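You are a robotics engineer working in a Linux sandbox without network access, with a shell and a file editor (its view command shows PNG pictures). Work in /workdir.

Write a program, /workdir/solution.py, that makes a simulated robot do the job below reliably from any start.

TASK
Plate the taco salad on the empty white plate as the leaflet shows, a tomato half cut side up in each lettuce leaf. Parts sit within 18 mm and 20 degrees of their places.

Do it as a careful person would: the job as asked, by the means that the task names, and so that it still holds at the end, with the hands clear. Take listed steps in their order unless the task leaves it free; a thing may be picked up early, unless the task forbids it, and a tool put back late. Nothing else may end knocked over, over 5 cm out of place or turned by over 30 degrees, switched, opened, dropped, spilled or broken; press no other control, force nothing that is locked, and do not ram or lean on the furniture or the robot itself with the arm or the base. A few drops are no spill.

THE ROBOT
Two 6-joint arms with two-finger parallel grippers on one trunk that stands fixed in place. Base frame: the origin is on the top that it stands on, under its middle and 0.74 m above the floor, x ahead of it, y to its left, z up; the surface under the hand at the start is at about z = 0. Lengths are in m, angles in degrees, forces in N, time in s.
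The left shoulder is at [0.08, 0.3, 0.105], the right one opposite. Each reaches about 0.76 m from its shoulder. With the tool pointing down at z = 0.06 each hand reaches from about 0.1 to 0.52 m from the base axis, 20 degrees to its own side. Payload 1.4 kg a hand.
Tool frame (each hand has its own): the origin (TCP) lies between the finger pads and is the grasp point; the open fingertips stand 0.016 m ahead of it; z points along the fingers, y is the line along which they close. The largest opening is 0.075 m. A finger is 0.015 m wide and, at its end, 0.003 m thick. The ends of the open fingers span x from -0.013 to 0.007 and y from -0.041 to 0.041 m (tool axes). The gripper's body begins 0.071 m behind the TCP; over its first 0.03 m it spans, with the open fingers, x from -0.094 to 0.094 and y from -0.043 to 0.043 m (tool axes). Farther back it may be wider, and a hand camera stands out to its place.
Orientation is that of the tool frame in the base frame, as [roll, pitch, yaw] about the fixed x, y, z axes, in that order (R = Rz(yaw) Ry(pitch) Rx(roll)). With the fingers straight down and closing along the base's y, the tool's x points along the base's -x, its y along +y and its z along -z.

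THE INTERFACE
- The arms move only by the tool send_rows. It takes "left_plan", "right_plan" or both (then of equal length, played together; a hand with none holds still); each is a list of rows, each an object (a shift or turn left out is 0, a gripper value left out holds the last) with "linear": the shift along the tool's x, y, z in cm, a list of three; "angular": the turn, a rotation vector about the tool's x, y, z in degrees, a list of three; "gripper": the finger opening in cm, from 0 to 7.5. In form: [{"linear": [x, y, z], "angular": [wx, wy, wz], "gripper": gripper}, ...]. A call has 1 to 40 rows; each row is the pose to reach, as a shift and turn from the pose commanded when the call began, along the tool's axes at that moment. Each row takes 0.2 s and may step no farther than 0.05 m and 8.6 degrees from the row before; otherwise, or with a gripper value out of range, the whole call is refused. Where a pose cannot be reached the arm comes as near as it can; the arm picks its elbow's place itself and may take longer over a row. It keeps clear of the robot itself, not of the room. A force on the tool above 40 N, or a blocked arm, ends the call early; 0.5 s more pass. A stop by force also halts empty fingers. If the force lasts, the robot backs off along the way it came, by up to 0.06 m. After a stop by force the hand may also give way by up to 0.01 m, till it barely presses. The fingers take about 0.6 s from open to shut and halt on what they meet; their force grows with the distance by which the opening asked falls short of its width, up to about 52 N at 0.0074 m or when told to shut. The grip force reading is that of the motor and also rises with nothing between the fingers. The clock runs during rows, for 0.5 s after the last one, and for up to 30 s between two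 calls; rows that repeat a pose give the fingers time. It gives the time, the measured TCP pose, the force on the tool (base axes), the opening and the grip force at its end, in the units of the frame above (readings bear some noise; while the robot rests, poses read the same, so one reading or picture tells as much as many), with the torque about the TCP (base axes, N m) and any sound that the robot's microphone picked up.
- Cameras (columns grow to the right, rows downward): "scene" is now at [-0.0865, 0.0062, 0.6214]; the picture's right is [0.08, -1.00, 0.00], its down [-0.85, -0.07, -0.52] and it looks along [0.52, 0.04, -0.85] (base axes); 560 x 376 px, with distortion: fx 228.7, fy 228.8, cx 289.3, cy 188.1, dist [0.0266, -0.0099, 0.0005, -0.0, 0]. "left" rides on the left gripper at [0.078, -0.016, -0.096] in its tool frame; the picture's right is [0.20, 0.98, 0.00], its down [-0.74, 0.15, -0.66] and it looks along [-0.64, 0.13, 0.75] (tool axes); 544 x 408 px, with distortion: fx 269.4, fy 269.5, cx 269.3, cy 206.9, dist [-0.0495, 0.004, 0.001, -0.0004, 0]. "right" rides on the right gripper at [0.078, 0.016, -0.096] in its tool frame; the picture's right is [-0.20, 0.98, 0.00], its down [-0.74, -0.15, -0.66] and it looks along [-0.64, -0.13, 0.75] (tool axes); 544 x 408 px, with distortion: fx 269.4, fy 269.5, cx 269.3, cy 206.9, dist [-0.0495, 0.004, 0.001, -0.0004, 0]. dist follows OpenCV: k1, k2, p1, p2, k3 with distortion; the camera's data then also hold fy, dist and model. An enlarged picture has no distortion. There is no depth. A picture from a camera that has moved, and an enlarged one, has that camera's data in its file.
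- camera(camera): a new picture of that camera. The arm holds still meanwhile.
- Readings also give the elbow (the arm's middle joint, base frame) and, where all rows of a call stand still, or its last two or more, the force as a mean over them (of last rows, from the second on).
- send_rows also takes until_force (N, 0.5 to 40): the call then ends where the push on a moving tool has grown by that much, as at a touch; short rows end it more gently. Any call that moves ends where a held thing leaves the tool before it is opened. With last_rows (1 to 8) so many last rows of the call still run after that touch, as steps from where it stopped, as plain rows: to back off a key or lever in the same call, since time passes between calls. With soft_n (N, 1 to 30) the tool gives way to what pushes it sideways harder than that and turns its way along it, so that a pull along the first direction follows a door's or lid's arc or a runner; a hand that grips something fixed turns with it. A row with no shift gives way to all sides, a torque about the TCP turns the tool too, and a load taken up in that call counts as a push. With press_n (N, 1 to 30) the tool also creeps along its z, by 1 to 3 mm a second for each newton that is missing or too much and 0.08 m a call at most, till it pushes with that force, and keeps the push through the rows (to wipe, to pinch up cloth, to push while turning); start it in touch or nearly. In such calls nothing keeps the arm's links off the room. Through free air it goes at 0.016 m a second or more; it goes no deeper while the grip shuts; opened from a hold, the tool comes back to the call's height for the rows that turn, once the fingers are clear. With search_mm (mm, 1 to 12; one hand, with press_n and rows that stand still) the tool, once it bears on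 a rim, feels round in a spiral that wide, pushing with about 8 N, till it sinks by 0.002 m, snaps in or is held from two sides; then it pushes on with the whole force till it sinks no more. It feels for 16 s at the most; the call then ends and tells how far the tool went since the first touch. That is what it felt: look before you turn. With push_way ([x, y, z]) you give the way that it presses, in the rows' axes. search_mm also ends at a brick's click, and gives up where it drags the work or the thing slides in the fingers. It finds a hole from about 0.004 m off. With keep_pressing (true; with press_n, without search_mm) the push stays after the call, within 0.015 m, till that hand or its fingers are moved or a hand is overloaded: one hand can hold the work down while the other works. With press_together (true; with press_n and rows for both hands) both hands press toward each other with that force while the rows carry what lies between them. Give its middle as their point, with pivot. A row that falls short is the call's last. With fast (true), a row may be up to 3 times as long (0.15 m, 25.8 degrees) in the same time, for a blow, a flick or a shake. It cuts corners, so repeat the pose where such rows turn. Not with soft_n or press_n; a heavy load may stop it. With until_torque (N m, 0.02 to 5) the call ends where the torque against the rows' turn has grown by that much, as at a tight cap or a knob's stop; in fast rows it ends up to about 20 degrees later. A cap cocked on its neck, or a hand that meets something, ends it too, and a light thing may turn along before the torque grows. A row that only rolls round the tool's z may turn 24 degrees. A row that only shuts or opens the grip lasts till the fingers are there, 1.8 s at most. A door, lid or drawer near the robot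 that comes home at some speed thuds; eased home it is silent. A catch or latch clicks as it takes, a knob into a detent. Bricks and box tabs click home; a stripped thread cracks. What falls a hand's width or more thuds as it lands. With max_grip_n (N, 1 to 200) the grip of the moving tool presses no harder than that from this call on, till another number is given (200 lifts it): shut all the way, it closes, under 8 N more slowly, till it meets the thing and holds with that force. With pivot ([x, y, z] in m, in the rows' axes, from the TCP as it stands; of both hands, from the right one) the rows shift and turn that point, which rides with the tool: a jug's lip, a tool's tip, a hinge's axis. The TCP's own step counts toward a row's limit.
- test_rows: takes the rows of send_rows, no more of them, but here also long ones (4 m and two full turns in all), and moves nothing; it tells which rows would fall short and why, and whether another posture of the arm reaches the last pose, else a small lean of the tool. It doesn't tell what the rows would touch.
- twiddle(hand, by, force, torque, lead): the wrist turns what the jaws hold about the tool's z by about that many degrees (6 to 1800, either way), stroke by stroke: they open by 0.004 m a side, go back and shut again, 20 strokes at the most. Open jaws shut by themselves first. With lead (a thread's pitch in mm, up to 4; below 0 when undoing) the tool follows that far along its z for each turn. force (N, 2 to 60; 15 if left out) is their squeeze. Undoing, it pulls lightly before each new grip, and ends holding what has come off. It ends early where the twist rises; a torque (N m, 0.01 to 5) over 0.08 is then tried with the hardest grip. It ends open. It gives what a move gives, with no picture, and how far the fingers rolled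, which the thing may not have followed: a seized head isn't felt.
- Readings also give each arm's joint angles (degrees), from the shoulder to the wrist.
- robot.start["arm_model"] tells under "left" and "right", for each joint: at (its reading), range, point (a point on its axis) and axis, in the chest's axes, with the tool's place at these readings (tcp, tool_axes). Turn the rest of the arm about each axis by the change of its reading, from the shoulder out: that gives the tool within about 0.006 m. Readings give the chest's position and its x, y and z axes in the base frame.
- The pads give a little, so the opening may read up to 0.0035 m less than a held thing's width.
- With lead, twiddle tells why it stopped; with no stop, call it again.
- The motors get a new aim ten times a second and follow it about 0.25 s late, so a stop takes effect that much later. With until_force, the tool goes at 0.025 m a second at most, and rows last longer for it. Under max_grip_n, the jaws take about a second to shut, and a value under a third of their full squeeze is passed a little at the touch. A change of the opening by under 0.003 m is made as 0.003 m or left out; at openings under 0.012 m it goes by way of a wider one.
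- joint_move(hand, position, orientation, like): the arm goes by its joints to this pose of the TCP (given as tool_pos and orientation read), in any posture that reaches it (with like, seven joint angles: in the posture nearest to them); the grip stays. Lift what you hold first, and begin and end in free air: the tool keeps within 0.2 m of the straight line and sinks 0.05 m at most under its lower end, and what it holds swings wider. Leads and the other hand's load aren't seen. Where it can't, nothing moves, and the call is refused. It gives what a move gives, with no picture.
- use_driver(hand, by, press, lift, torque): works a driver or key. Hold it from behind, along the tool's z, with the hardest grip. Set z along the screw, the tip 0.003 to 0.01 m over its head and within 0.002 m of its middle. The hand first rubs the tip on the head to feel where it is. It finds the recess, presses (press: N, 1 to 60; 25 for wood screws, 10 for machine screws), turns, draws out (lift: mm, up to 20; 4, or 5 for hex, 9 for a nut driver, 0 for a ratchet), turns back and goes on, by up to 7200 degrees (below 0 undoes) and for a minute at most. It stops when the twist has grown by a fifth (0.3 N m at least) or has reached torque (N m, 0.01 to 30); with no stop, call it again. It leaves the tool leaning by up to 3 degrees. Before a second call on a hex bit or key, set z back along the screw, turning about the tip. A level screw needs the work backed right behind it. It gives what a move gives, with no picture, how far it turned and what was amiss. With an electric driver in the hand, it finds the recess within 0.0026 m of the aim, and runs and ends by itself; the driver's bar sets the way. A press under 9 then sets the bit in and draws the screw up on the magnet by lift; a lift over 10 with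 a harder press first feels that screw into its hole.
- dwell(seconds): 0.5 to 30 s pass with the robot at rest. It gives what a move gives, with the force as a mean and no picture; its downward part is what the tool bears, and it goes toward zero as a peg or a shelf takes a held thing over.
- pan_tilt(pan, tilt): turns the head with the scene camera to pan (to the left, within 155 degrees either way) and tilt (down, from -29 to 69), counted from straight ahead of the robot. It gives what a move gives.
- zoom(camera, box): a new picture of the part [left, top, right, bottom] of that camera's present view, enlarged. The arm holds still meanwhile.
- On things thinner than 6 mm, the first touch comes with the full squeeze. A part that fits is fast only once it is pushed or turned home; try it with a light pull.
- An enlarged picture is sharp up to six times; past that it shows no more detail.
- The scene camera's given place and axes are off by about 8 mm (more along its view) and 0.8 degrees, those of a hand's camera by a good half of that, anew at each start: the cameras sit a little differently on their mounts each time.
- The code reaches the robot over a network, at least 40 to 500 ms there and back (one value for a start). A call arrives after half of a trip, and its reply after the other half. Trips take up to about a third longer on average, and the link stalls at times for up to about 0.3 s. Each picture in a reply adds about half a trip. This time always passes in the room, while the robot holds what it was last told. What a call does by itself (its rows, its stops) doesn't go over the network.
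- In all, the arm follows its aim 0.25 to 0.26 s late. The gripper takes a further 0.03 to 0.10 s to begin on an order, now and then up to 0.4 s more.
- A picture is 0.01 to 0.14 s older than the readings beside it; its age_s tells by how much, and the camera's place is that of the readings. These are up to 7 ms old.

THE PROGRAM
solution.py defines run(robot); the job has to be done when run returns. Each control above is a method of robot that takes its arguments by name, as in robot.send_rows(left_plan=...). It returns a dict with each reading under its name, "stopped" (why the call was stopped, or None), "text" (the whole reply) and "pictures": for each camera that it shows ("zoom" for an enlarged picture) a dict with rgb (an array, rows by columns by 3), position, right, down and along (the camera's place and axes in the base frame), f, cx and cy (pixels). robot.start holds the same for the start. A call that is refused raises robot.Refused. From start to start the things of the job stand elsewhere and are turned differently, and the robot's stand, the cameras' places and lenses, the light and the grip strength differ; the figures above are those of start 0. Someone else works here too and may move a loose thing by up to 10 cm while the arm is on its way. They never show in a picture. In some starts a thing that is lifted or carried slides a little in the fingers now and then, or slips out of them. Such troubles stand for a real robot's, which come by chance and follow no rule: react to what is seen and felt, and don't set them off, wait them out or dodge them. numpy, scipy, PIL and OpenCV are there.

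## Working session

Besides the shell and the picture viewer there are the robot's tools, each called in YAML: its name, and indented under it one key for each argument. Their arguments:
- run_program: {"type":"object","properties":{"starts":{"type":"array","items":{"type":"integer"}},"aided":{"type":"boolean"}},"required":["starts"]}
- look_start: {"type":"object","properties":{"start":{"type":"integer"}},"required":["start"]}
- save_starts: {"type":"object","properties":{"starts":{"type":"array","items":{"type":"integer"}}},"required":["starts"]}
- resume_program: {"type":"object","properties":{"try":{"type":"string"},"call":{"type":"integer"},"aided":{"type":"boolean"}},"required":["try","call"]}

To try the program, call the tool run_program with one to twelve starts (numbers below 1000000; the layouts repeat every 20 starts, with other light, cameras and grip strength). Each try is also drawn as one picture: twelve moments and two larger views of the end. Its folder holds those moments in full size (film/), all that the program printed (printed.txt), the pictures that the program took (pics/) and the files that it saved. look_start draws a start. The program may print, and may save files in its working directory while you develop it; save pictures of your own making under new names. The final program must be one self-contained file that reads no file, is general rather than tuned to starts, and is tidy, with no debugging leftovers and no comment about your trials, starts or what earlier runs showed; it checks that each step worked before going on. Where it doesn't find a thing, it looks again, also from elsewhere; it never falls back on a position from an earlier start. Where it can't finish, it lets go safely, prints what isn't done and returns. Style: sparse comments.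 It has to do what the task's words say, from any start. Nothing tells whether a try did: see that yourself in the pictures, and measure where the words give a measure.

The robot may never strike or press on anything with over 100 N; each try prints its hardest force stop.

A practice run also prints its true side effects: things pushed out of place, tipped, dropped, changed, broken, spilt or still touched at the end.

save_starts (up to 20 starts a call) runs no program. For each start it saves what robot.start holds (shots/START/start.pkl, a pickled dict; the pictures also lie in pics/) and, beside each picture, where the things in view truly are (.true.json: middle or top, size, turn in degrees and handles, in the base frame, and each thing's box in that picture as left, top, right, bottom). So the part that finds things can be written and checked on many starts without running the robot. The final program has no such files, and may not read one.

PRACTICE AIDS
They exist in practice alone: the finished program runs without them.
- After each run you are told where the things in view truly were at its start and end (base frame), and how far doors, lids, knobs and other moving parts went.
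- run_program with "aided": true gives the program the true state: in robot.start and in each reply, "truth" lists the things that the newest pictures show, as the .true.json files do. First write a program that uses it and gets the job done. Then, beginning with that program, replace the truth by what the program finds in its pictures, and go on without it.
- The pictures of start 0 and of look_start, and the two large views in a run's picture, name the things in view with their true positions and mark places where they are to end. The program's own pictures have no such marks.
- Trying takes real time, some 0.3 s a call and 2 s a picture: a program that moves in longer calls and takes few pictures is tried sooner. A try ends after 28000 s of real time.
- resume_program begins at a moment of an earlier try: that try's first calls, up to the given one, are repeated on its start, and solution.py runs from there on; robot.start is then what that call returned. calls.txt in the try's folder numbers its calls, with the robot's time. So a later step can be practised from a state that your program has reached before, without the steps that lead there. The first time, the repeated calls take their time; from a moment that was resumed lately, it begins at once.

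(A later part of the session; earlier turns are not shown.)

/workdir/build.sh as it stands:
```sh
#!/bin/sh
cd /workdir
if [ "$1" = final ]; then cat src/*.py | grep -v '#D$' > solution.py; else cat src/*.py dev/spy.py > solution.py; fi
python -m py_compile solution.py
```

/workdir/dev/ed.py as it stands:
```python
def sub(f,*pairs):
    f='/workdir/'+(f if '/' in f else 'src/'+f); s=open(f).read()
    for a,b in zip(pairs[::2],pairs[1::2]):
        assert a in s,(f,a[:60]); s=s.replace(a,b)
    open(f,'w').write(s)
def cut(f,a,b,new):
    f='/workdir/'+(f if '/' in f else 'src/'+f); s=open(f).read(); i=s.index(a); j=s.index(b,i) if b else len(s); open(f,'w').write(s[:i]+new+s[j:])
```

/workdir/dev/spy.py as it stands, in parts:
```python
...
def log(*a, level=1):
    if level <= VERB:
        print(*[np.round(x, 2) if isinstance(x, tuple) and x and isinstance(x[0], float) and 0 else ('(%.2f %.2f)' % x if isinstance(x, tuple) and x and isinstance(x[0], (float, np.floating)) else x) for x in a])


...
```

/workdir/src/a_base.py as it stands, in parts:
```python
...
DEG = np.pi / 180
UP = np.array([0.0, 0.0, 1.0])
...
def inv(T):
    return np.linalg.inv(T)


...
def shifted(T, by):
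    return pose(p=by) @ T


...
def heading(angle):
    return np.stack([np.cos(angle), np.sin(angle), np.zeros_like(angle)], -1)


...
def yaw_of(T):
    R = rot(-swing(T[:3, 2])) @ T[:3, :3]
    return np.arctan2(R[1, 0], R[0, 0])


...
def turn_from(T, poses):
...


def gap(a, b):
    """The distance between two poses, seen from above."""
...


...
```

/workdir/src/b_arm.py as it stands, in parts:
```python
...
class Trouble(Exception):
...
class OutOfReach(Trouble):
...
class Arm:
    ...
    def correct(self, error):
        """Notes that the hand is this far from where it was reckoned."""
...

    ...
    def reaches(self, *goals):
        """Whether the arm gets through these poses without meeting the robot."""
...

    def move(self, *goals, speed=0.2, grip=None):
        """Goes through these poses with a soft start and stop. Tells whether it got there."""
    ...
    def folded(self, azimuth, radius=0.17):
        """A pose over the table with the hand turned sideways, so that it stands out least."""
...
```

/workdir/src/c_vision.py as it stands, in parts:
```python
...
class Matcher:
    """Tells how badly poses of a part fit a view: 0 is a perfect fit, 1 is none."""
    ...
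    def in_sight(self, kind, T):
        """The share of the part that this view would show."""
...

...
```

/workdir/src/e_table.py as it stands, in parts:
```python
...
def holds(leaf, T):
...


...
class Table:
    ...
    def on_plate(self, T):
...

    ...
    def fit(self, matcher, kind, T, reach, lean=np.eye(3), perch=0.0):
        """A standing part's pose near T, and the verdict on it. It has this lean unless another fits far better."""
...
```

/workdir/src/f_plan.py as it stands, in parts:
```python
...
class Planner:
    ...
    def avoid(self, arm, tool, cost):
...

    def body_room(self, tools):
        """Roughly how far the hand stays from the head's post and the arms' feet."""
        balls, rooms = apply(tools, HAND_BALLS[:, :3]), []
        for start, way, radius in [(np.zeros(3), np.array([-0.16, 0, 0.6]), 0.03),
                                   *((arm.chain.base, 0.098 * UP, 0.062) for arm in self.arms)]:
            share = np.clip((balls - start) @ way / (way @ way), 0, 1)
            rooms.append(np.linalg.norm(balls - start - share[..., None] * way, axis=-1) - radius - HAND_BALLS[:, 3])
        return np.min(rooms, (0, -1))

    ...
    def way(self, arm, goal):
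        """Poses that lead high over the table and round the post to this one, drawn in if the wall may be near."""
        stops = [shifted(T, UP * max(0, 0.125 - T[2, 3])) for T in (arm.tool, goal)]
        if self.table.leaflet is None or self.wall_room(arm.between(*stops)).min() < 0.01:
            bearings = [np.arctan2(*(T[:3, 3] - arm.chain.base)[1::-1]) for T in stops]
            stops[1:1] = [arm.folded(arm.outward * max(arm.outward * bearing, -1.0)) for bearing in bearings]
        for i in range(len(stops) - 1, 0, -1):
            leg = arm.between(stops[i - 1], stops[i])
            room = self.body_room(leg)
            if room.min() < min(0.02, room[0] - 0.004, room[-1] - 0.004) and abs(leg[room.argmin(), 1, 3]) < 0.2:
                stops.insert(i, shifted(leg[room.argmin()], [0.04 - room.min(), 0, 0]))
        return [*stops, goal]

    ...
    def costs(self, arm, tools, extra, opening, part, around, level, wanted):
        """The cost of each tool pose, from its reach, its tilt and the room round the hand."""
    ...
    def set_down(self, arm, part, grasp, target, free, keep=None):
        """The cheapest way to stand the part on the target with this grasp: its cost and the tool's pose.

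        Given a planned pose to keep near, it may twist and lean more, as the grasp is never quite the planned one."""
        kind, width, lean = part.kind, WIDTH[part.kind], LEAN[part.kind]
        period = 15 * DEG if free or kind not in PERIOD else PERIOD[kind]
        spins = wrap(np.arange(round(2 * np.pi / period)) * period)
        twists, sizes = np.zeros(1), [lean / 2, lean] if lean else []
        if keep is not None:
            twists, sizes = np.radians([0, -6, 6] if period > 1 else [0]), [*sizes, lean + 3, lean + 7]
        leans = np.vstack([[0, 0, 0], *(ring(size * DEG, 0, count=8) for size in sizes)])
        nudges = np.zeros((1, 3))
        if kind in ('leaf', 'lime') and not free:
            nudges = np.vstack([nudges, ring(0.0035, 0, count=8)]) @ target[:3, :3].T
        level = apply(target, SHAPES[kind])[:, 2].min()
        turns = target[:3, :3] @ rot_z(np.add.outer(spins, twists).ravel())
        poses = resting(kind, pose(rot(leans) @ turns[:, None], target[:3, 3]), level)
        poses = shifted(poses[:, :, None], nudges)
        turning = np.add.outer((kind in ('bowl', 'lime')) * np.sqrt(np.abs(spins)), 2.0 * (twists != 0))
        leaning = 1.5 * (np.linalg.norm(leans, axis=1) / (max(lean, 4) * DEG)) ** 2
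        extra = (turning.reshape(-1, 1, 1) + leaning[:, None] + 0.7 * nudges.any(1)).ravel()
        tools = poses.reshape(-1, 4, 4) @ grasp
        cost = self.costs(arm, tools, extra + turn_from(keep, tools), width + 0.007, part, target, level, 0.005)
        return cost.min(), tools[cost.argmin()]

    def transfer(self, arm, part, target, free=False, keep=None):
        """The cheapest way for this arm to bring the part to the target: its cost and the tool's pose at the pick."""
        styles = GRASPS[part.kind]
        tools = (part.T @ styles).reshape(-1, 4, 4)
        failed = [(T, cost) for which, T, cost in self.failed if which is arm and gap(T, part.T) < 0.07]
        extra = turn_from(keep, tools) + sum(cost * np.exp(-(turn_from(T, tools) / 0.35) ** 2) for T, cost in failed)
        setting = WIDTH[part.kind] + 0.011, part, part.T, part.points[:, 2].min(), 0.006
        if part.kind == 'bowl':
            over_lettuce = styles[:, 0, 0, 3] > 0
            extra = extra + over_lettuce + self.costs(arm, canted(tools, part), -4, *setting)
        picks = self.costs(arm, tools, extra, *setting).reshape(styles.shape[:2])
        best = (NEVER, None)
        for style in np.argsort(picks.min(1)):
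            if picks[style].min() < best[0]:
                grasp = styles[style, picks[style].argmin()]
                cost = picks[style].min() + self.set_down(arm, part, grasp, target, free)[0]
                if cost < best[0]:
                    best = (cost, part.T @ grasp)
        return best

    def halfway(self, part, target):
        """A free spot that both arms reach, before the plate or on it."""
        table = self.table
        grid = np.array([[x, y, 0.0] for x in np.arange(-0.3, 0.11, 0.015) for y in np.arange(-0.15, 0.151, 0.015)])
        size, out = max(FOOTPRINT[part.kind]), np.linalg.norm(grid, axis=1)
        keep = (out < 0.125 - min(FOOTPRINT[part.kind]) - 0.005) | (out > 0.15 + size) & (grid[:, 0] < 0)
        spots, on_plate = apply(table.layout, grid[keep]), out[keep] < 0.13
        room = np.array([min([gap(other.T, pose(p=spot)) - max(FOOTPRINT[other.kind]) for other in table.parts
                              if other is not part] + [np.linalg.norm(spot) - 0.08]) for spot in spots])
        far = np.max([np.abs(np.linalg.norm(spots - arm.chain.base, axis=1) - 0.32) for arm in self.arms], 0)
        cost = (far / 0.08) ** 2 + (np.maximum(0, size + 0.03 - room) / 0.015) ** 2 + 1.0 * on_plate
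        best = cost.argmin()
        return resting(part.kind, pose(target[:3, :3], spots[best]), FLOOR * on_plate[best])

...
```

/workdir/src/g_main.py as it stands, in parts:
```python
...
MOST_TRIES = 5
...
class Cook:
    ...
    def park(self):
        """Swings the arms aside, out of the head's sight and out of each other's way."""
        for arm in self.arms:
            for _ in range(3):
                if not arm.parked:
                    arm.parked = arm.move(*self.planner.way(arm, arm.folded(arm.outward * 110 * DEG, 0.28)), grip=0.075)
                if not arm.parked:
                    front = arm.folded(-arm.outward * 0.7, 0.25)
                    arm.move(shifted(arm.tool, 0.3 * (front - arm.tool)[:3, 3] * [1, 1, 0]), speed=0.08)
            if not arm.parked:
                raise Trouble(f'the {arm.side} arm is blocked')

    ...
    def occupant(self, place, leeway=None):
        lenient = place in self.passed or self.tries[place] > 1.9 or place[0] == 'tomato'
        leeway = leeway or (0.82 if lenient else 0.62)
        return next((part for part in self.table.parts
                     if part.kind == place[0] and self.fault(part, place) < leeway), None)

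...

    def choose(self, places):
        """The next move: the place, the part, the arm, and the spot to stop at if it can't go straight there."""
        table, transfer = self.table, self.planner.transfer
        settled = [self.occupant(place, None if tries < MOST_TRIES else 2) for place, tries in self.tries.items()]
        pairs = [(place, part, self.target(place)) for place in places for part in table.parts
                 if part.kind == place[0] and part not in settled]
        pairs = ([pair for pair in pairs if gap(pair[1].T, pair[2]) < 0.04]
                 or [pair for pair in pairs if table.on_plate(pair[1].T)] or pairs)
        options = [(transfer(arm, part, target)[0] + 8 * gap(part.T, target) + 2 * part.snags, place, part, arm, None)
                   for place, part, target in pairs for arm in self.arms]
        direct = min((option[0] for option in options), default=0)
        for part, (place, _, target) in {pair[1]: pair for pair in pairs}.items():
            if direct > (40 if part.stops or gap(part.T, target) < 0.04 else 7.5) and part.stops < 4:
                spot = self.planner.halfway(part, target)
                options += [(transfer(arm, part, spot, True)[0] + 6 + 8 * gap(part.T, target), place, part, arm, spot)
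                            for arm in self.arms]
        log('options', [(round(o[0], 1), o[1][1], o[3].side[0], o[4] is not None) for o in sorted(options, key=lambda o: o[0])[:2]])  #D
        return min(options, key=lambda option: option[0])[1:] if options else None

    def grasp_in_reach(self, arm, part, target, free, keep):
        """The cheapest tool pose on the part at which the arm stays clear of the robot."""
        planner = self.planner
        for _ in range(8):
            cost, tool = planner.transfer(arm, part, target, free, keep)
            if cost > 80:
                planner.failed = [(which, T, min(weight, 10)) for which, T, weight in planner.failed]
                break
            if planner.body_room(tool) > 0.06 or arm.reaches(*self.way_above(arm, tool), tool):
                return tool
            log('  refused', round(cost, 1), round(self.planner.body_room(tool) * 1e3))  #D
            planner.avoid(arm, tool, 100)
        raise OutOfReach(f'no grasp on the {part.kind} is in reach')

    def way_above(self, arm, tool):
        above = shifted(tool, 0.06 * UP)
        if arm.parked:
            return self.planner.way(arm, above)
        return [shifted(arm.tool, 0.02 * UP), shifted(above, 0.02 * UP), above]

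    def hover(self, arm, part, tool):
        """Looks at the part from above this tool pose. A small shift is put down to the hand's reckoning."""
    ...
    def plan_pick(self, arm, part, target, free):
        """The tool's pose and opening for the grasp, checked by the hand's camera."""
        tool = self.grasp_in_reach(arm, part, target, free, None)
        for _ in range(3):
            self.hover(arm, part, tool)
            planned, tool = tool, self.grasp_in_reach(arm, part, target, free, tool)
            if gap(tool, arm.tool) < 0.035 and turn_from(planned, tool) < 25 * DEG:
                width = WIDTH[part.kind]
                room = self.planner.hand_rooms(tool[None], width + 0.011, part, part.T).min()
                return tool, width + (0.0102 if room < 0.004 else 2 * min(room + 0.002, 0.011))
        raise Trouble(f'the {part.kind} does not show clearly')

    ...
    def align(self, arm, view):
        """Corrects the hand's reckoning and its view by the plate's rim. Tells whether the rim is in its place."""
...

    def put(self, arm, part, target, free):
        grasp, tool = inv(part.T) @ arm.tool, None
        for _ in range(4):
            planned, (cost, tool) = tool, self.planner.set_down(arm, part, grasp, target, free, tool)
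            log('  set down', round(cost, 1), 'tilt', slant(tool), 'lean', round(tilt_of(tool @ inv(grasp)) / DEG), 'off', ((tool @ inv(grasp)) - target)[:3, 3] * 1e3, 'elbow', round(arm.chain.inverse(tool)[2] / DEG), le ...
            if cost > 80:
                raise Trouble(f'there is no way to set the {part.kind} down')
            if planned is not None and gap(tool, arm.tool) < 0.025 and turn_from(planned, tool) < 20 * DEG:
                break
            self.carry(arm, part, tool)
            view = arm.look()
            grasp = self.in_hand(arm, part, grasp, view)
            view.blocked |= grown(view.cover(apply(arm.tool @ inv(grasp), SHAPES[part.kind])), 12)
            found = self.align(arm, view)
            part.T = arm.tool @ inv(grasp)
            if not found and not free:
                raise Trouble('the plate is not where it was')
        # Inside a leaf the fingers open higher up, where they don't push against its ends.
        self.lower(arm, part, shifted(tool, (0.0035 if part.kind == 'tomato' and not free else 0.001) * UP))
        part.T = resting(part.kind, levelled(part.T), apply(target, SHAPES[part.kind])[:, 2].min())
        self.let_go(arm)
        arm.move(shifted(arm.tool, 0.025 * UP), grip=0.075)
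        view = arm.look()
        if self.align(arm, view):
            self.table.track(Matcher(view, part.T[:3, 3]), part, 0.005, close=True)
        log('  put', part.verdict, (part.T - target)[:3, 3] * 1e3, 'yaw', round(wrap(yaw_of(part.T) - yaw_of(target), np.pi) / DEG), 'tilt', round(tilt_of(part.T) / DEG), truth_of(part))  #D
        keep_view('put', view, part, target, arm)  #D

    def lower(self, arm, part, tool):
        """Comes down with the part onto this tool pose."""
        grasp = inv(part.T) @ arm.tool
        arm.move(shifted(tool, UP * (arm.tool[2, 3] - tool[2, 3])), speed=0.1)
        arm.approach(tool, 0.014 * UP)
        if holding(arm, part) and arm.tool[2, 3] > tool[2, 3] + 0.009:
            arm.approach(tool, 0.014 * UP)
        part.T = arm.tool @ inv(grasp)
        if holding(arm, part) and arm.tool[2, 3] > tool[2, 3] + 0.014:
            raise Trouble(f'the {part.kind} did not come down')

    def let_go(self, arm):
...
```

```bash
cd /workdir/dev; cat > e.py <<'EOF'
from ed import *
g='g_main.py'
sub(g,'''        lenient = place in self.passed or self.tries[place] > 1.9 or place[0] == 'tomato'
        leeway = leeway or (0.82 if lenient else 0.62)
''','''        """The part that lies well enough in this place. Only where the plate is still bare is a retry worth much."""
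        strict = place[0] in ('bowl', 'leaf') and place not in self.passed and self.tries[place] < 1.9
        leeway = leeway or (0.62 if strict else 0.92 if place[0] == 'tomato' else 0.85)
''')
cut(g,"    def choose(self, places):","    def way_above(",'''    def choose(self, places):
        """The next move: the place, the part, the arm, and the spot to stop at if it can't go straight there."""
        table = self.table
        settled = [self.occupant(place, None if tries < MOST_TRIES else 2) for place, tries in self.tries.items()]
        pairs = [(place, part, self.target(place)) for place in places for part in table.parts
                 if part.kind == place[0] and part not in settled]
        near = [pair for pair in pairs if gap(pair[1].T, pair[2]) < 0.04]
        others = [pair for pair in pairs if not any(pair[0] == place or pair[1] is part for place, part, _ in near)]
        options = []
        for group in (near, [pair for pair in others if table.on_plate(pair[1].T)], others):
            if not options or options[0][0] > 80:
                options = sorted(options + self.options(group), key=lambda option: option[0])
        log('options', [(round(o[0], 1), o[1][1], o[3].side[0], o[4] is not None) for o in options[:2]])  #D
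        return options[0][1:] if options else None

    def options(self, pairs):
        """The moves for these places and parts, each with its cost."""
        transfer = self.planner.transfer
        options = [(transfer(arm, part, target)[0] + 8 * gap(part.T, target) + 2 * part.snags, place, part, arm, None)
                   for place, part, target in pairs for arm in self.arms]
        direct = min((option[0] for option in options), default=0)
        for part, (place, _, target) in {pair[1]: pair for pair in pairs}.items():
            if direct > (40 if part.stops or gap(part.T, target) < 0.04 else 7.5) and part.stops < 4:
                spot = self.planner.halfway(part, target)
                options += [(transfer(arm, part, spot, True)[0] + 6 + 8 * gap(part.T, target), place, part, arm, spot)
                            for arm in self.arms]
        return options

    def in_reach(self, plan, arm, part, *details):
        """The cheapest tool pose by this plan at which the arm stays clear of the robot."""
        planner = self.planner
        for _ in range(8):
            cost, tool = plan(arm, part, *details)
            self.cost = cost  #D
            if cost > 80:
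                planner.failed = [(which, T, min(weight, 10)) for which, T, weight in planner.failed]
                break
            if planner.body_room(tool) > 0.06 or arm.reaches(*self.way_above(arm, tool), tool):
                return tool
            log('  refused', round(cost, 1), round(self.planner.body_room(tool) * 1e3))  #D
            planner.avoid(arm, tool, 100)
        raise OutOfReach(f'the {arm.side} arm finds no way with the {part.kind}')

''')
sub(g,'''        tool = self.grasp_in_reach(arm, part, target, free, None)
''','''        tool = self.in_reach(self.planner.transfer, arm, part, target, free)
''','self.grasp_in_reach(arm, part, target, free, tool)','self.in_reach(self.planner.transfer, arm, part, target, free, tool)',
'''            planned, (cost, tool) = tool, self.planner.set_down(arm, part, grasp, target, free, tool)
''','''            planned, tool = tool, self.in_reach(self.planner.set_down, arm, part, grasp, target, free, tool)
''',"log('  set down', round(cost, 1)","log('  set down', round(self.cost, 1)",
'''            if cost > 80:
                raise Trouble(f'there is no way to set the {part.kind} down')
''','',
'''            found = self.align(arm, view)
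            part.T = arm.tool @ inv(grasp)
''','''            found = self.align(arm, view)
            if found and part.kind == 'tomato':
                self.align_on_leaf(arm, view, target)
            part.T = arm.tool @ inv(grasp)
''',
'''    def put(self, arm, part, target, free):
''','''    def align_on_leaf(self, arm, view, target):
        """Corrects the hand's reckoning along the leaf at this place, a way that the rim tells little about."""
        for leaf in self.table.parts:
            if holds(leaf, target):
                matcher = Matcher(view, leaf.T[:3, 3])
                T, verdict = self.table.fit(matcher, 'leaf', leaf.T, 0.005)
                error = leaf.T[:3, 0] @ (leaf.T - T)[:3, 3]
                log('  leaf', round(verdict, 2), round(matcher.in_sight('leaf', T), 2), round(error * 1e3, 1))  #D
                if verdict < 1.5 and matcher.in_sight('leaf', T) > 0.45 and abs(error) < 0.012:
                    arm.correct(error * heading(yaw_of(leaf.T)))

    def put(self, arm, part, target, free):
''',
'''            raise Trouble(f'the {part.kind} did not come down')
''','''            self.planner.avoid(arm, tool, 5)
            raise Trouble(f'the {part.kind} did not come down')
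''',
'''                    front = arm.folded(-arm.outward * 0.7, 0.25)
                    arm.move(shifted(arm.tool, 0.3 * (front - arm.tool)[:3, 3] * [1, 1, 0]), speed=0.08)
''','''                    steps = [shifted(arm.tool, 0.07 * heading(arm.outward * angle * DEG) + 0.01 * UP)
                             for angle in (0, 45, -45, 90, -90)]
                    arm.move(next(filter(arm.reaches, steps), steps[0]), speed=0.08)
''')
f='f_plan.py'
sub(f,'''        failed = [(T, cost) for which, T, cost in self.failed if which is arm and gap(T, part.T) < 0.07]
        extra = turn_from(keep, tools) + sum(cost * np.exp(-(turn_from(T, tools) / 0.35) ** 2) for T, cost in failed)
''','''        extra = turn_from(keep, tools) + self.shunned(arm, tools, part.T)
''',
'''        cost = self.costs(arm, tools, extra + turn_from(keep, tools), width + 0.007, part, target, level, 0.005)
''','''        extra = extra + turn_from(keep, tools) + self.shunned(arm, tools, target)
        cost = self.costs(arm, tools, extra, width + 0.007, part, target, level, 0.005)
''',
'''    def body_room(self, tools):''','''    def shunned(self, arm, tools, around):
        """The cost of these tool poses for being like those that have failed here."""
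        return sum(cost * np.exp(-(turn_from(T, tools) / 0.35) ** 2) for which, T, cost in self.failed
                   if which is arm and gap(T, around) < 0.07)

    def body_room(self, tools):''',
"[np.linalg.norm(spot) - 0.08])","[np.linalg.norm(spot) - 0.135])",
"for y in np.arange(-0.15, 0.151, 0.015)])","for y in np.arange(-0.18, 0.181, 0.015)])",
'''            if room.min() < min(0.02, room[0] - 0.004, room[-1] - 0.004) and abs(leg[room.argmin(), 1, 3]) < 0.2:
''','''            if room.min() < min(0.02, room[0] - 0.002, room[-1] - 0.002) and abs(leg[room.argmin(), 1, 3]) < 0.2:
''')
EOF
python e.py; cd ..; ./build.sh; awk 'length>120 && !/#D$/' src/*.py; cat dev/t_plan.py | head -40
```

```text
from lib import *
import json,time,lib
def setup(s):
    T=json.load(open(glob.glob(f'../shots/{s}/pics/*scene*.true.json')[0])); T=T if isinstance(T,list) else T.get('things',T)
    st=pickle.load(open(f'../shots/{s}/start.pkl','rb')); c=Cook(FakeRobot(st)); t=c.table
    g=lambda n:[x for x in T if x['name']==n][0]
    t.plate=np.array(g('serving plate')['centre'])*[1,1,0]; L=g('plating leaflet')
    t.leaflet=pose(rot_z(np.radians(L['yaw']+90)),np.array(L['centre'])*[1,1,0])@pose(p=[-.095,0,0])
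    t.facing=np.radians(-45 if s==14 else 0)
    for x in T:
        if x['name'] in KIND: t.parts.append(Part(KIND[x['name']],pose(rot_z(np.radians(x['yaw'])),x['centre'])))
    return c
lib.VERB=0
for s in map(int,sys.argv[1].split(',')):
    c=setup(s); out=[]; t0=time.time()
    for _ in range(24):
        pl=c.open_places()
        if not pl: break
        ch=c.choose(pl)
        if ch is None: c.tries[pl[0]]=5; out.append('none'); continue
        place,part,arm,spot=ch; tg=c.target(place) if spot is None else spot
        cost,tool=c.planner.transfer(arm,part,tg,spot is not None)
        if tool is None: out.append('FAIL'+part.kind); c.tries[place]=5; continue
        grasp=inv(part.T)@tool; c2,end=c.planner.set_down(arm,part,grasp,tg,spot is not None)
        arm.width=WIDTH[part.kind]; r=c.planner.route(arm,part,tool,end)
        P=end@inv(grasp); room=c.planner.hand_rooms(end[None],arm.width+.007,part,tg).min()
        P0=c.table.parts; c.table.parts=[p for p in P0 if p.kind=='bowl']; br=c.planner.hand_rooms(end[None],arm.width+.007,part,tg)[2,0]; c.table.parts=P0
        out.append(f"{part.kind[:3]}{'' if spot is None else '~'}{arm.side[0].upper()}{cost:.0f}t{np.degrees(np.arccos(-tool[2,2])):.0f},{np.degrees(np.arccos(-end[2,2])):.0f}r{room*1e3:.0f}/{br*1e3:.0f}"+(f'B{b*1e3:.0f}' if (b:=c.planner.body_room(tool))<.02 else ''))
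        part.T=resting(part.kind,pose(rot_z(yaw_of(P)),P[:3,3]),apply(tg,SHAPES[part.kind])[:,2].min())
    print(s,round(time.time()-t0),' '.join(out))
```

```bash
cd /workdir/dev; python t_plan.py 2,13,17 2>&1 | cut -c1-400
```

```text
2 7 bow~L5t26,26r24/79 bowL3t26,26r52/79 leaR3t8,8r4/4 leaR4t10,12r3/3 leaR6t13,15r3/3 tomR1t0,0r5/23 tomR1t10,10r5/17 tomR2t10,10r5/17 souL0t0,0r22/23 salL0t10,10r12/12 limR1t0,0r6/19 lim~R3t20,20r15/78B13 limL3t10,7r6/12
13 10 bowL2t26,26r52/79 leaL3t8,8r4/4 leaL3t8,8r4/4 lea~R0t0,0r16/76 leaL3t8,8r4/4 tomR1t10,10r5/11 tomR5t20,22r4/9 tom~R0t0,0r14/36 tomL1t0,0r5/23 souL0t0,0r16/16 salL1t0,0r5/5 lim~R2t0,0r12/33 limL3t10,10r5/6 lim~R1t0,0r12/33B17 limL3t10,10r5/6
17 7 bowL2t26,26r52/79 leaR3t8,8r4/4 leaL3t8,8r4/4 lea~R0t8,8r19/73 leaL3t8,8r4/4 tomR1t0,0r5/23 tomR5t20,22r4/9 tom~R0t0,0r18/64 tomL1t0,0r5/23 souL0t0,0r22/23 salL5t30,30r8/10B10 lim~R1t0,0r14/68 limL1t0,0r6/19 lim~R0t0,0r17/75 limL3t10,10r5/6
```

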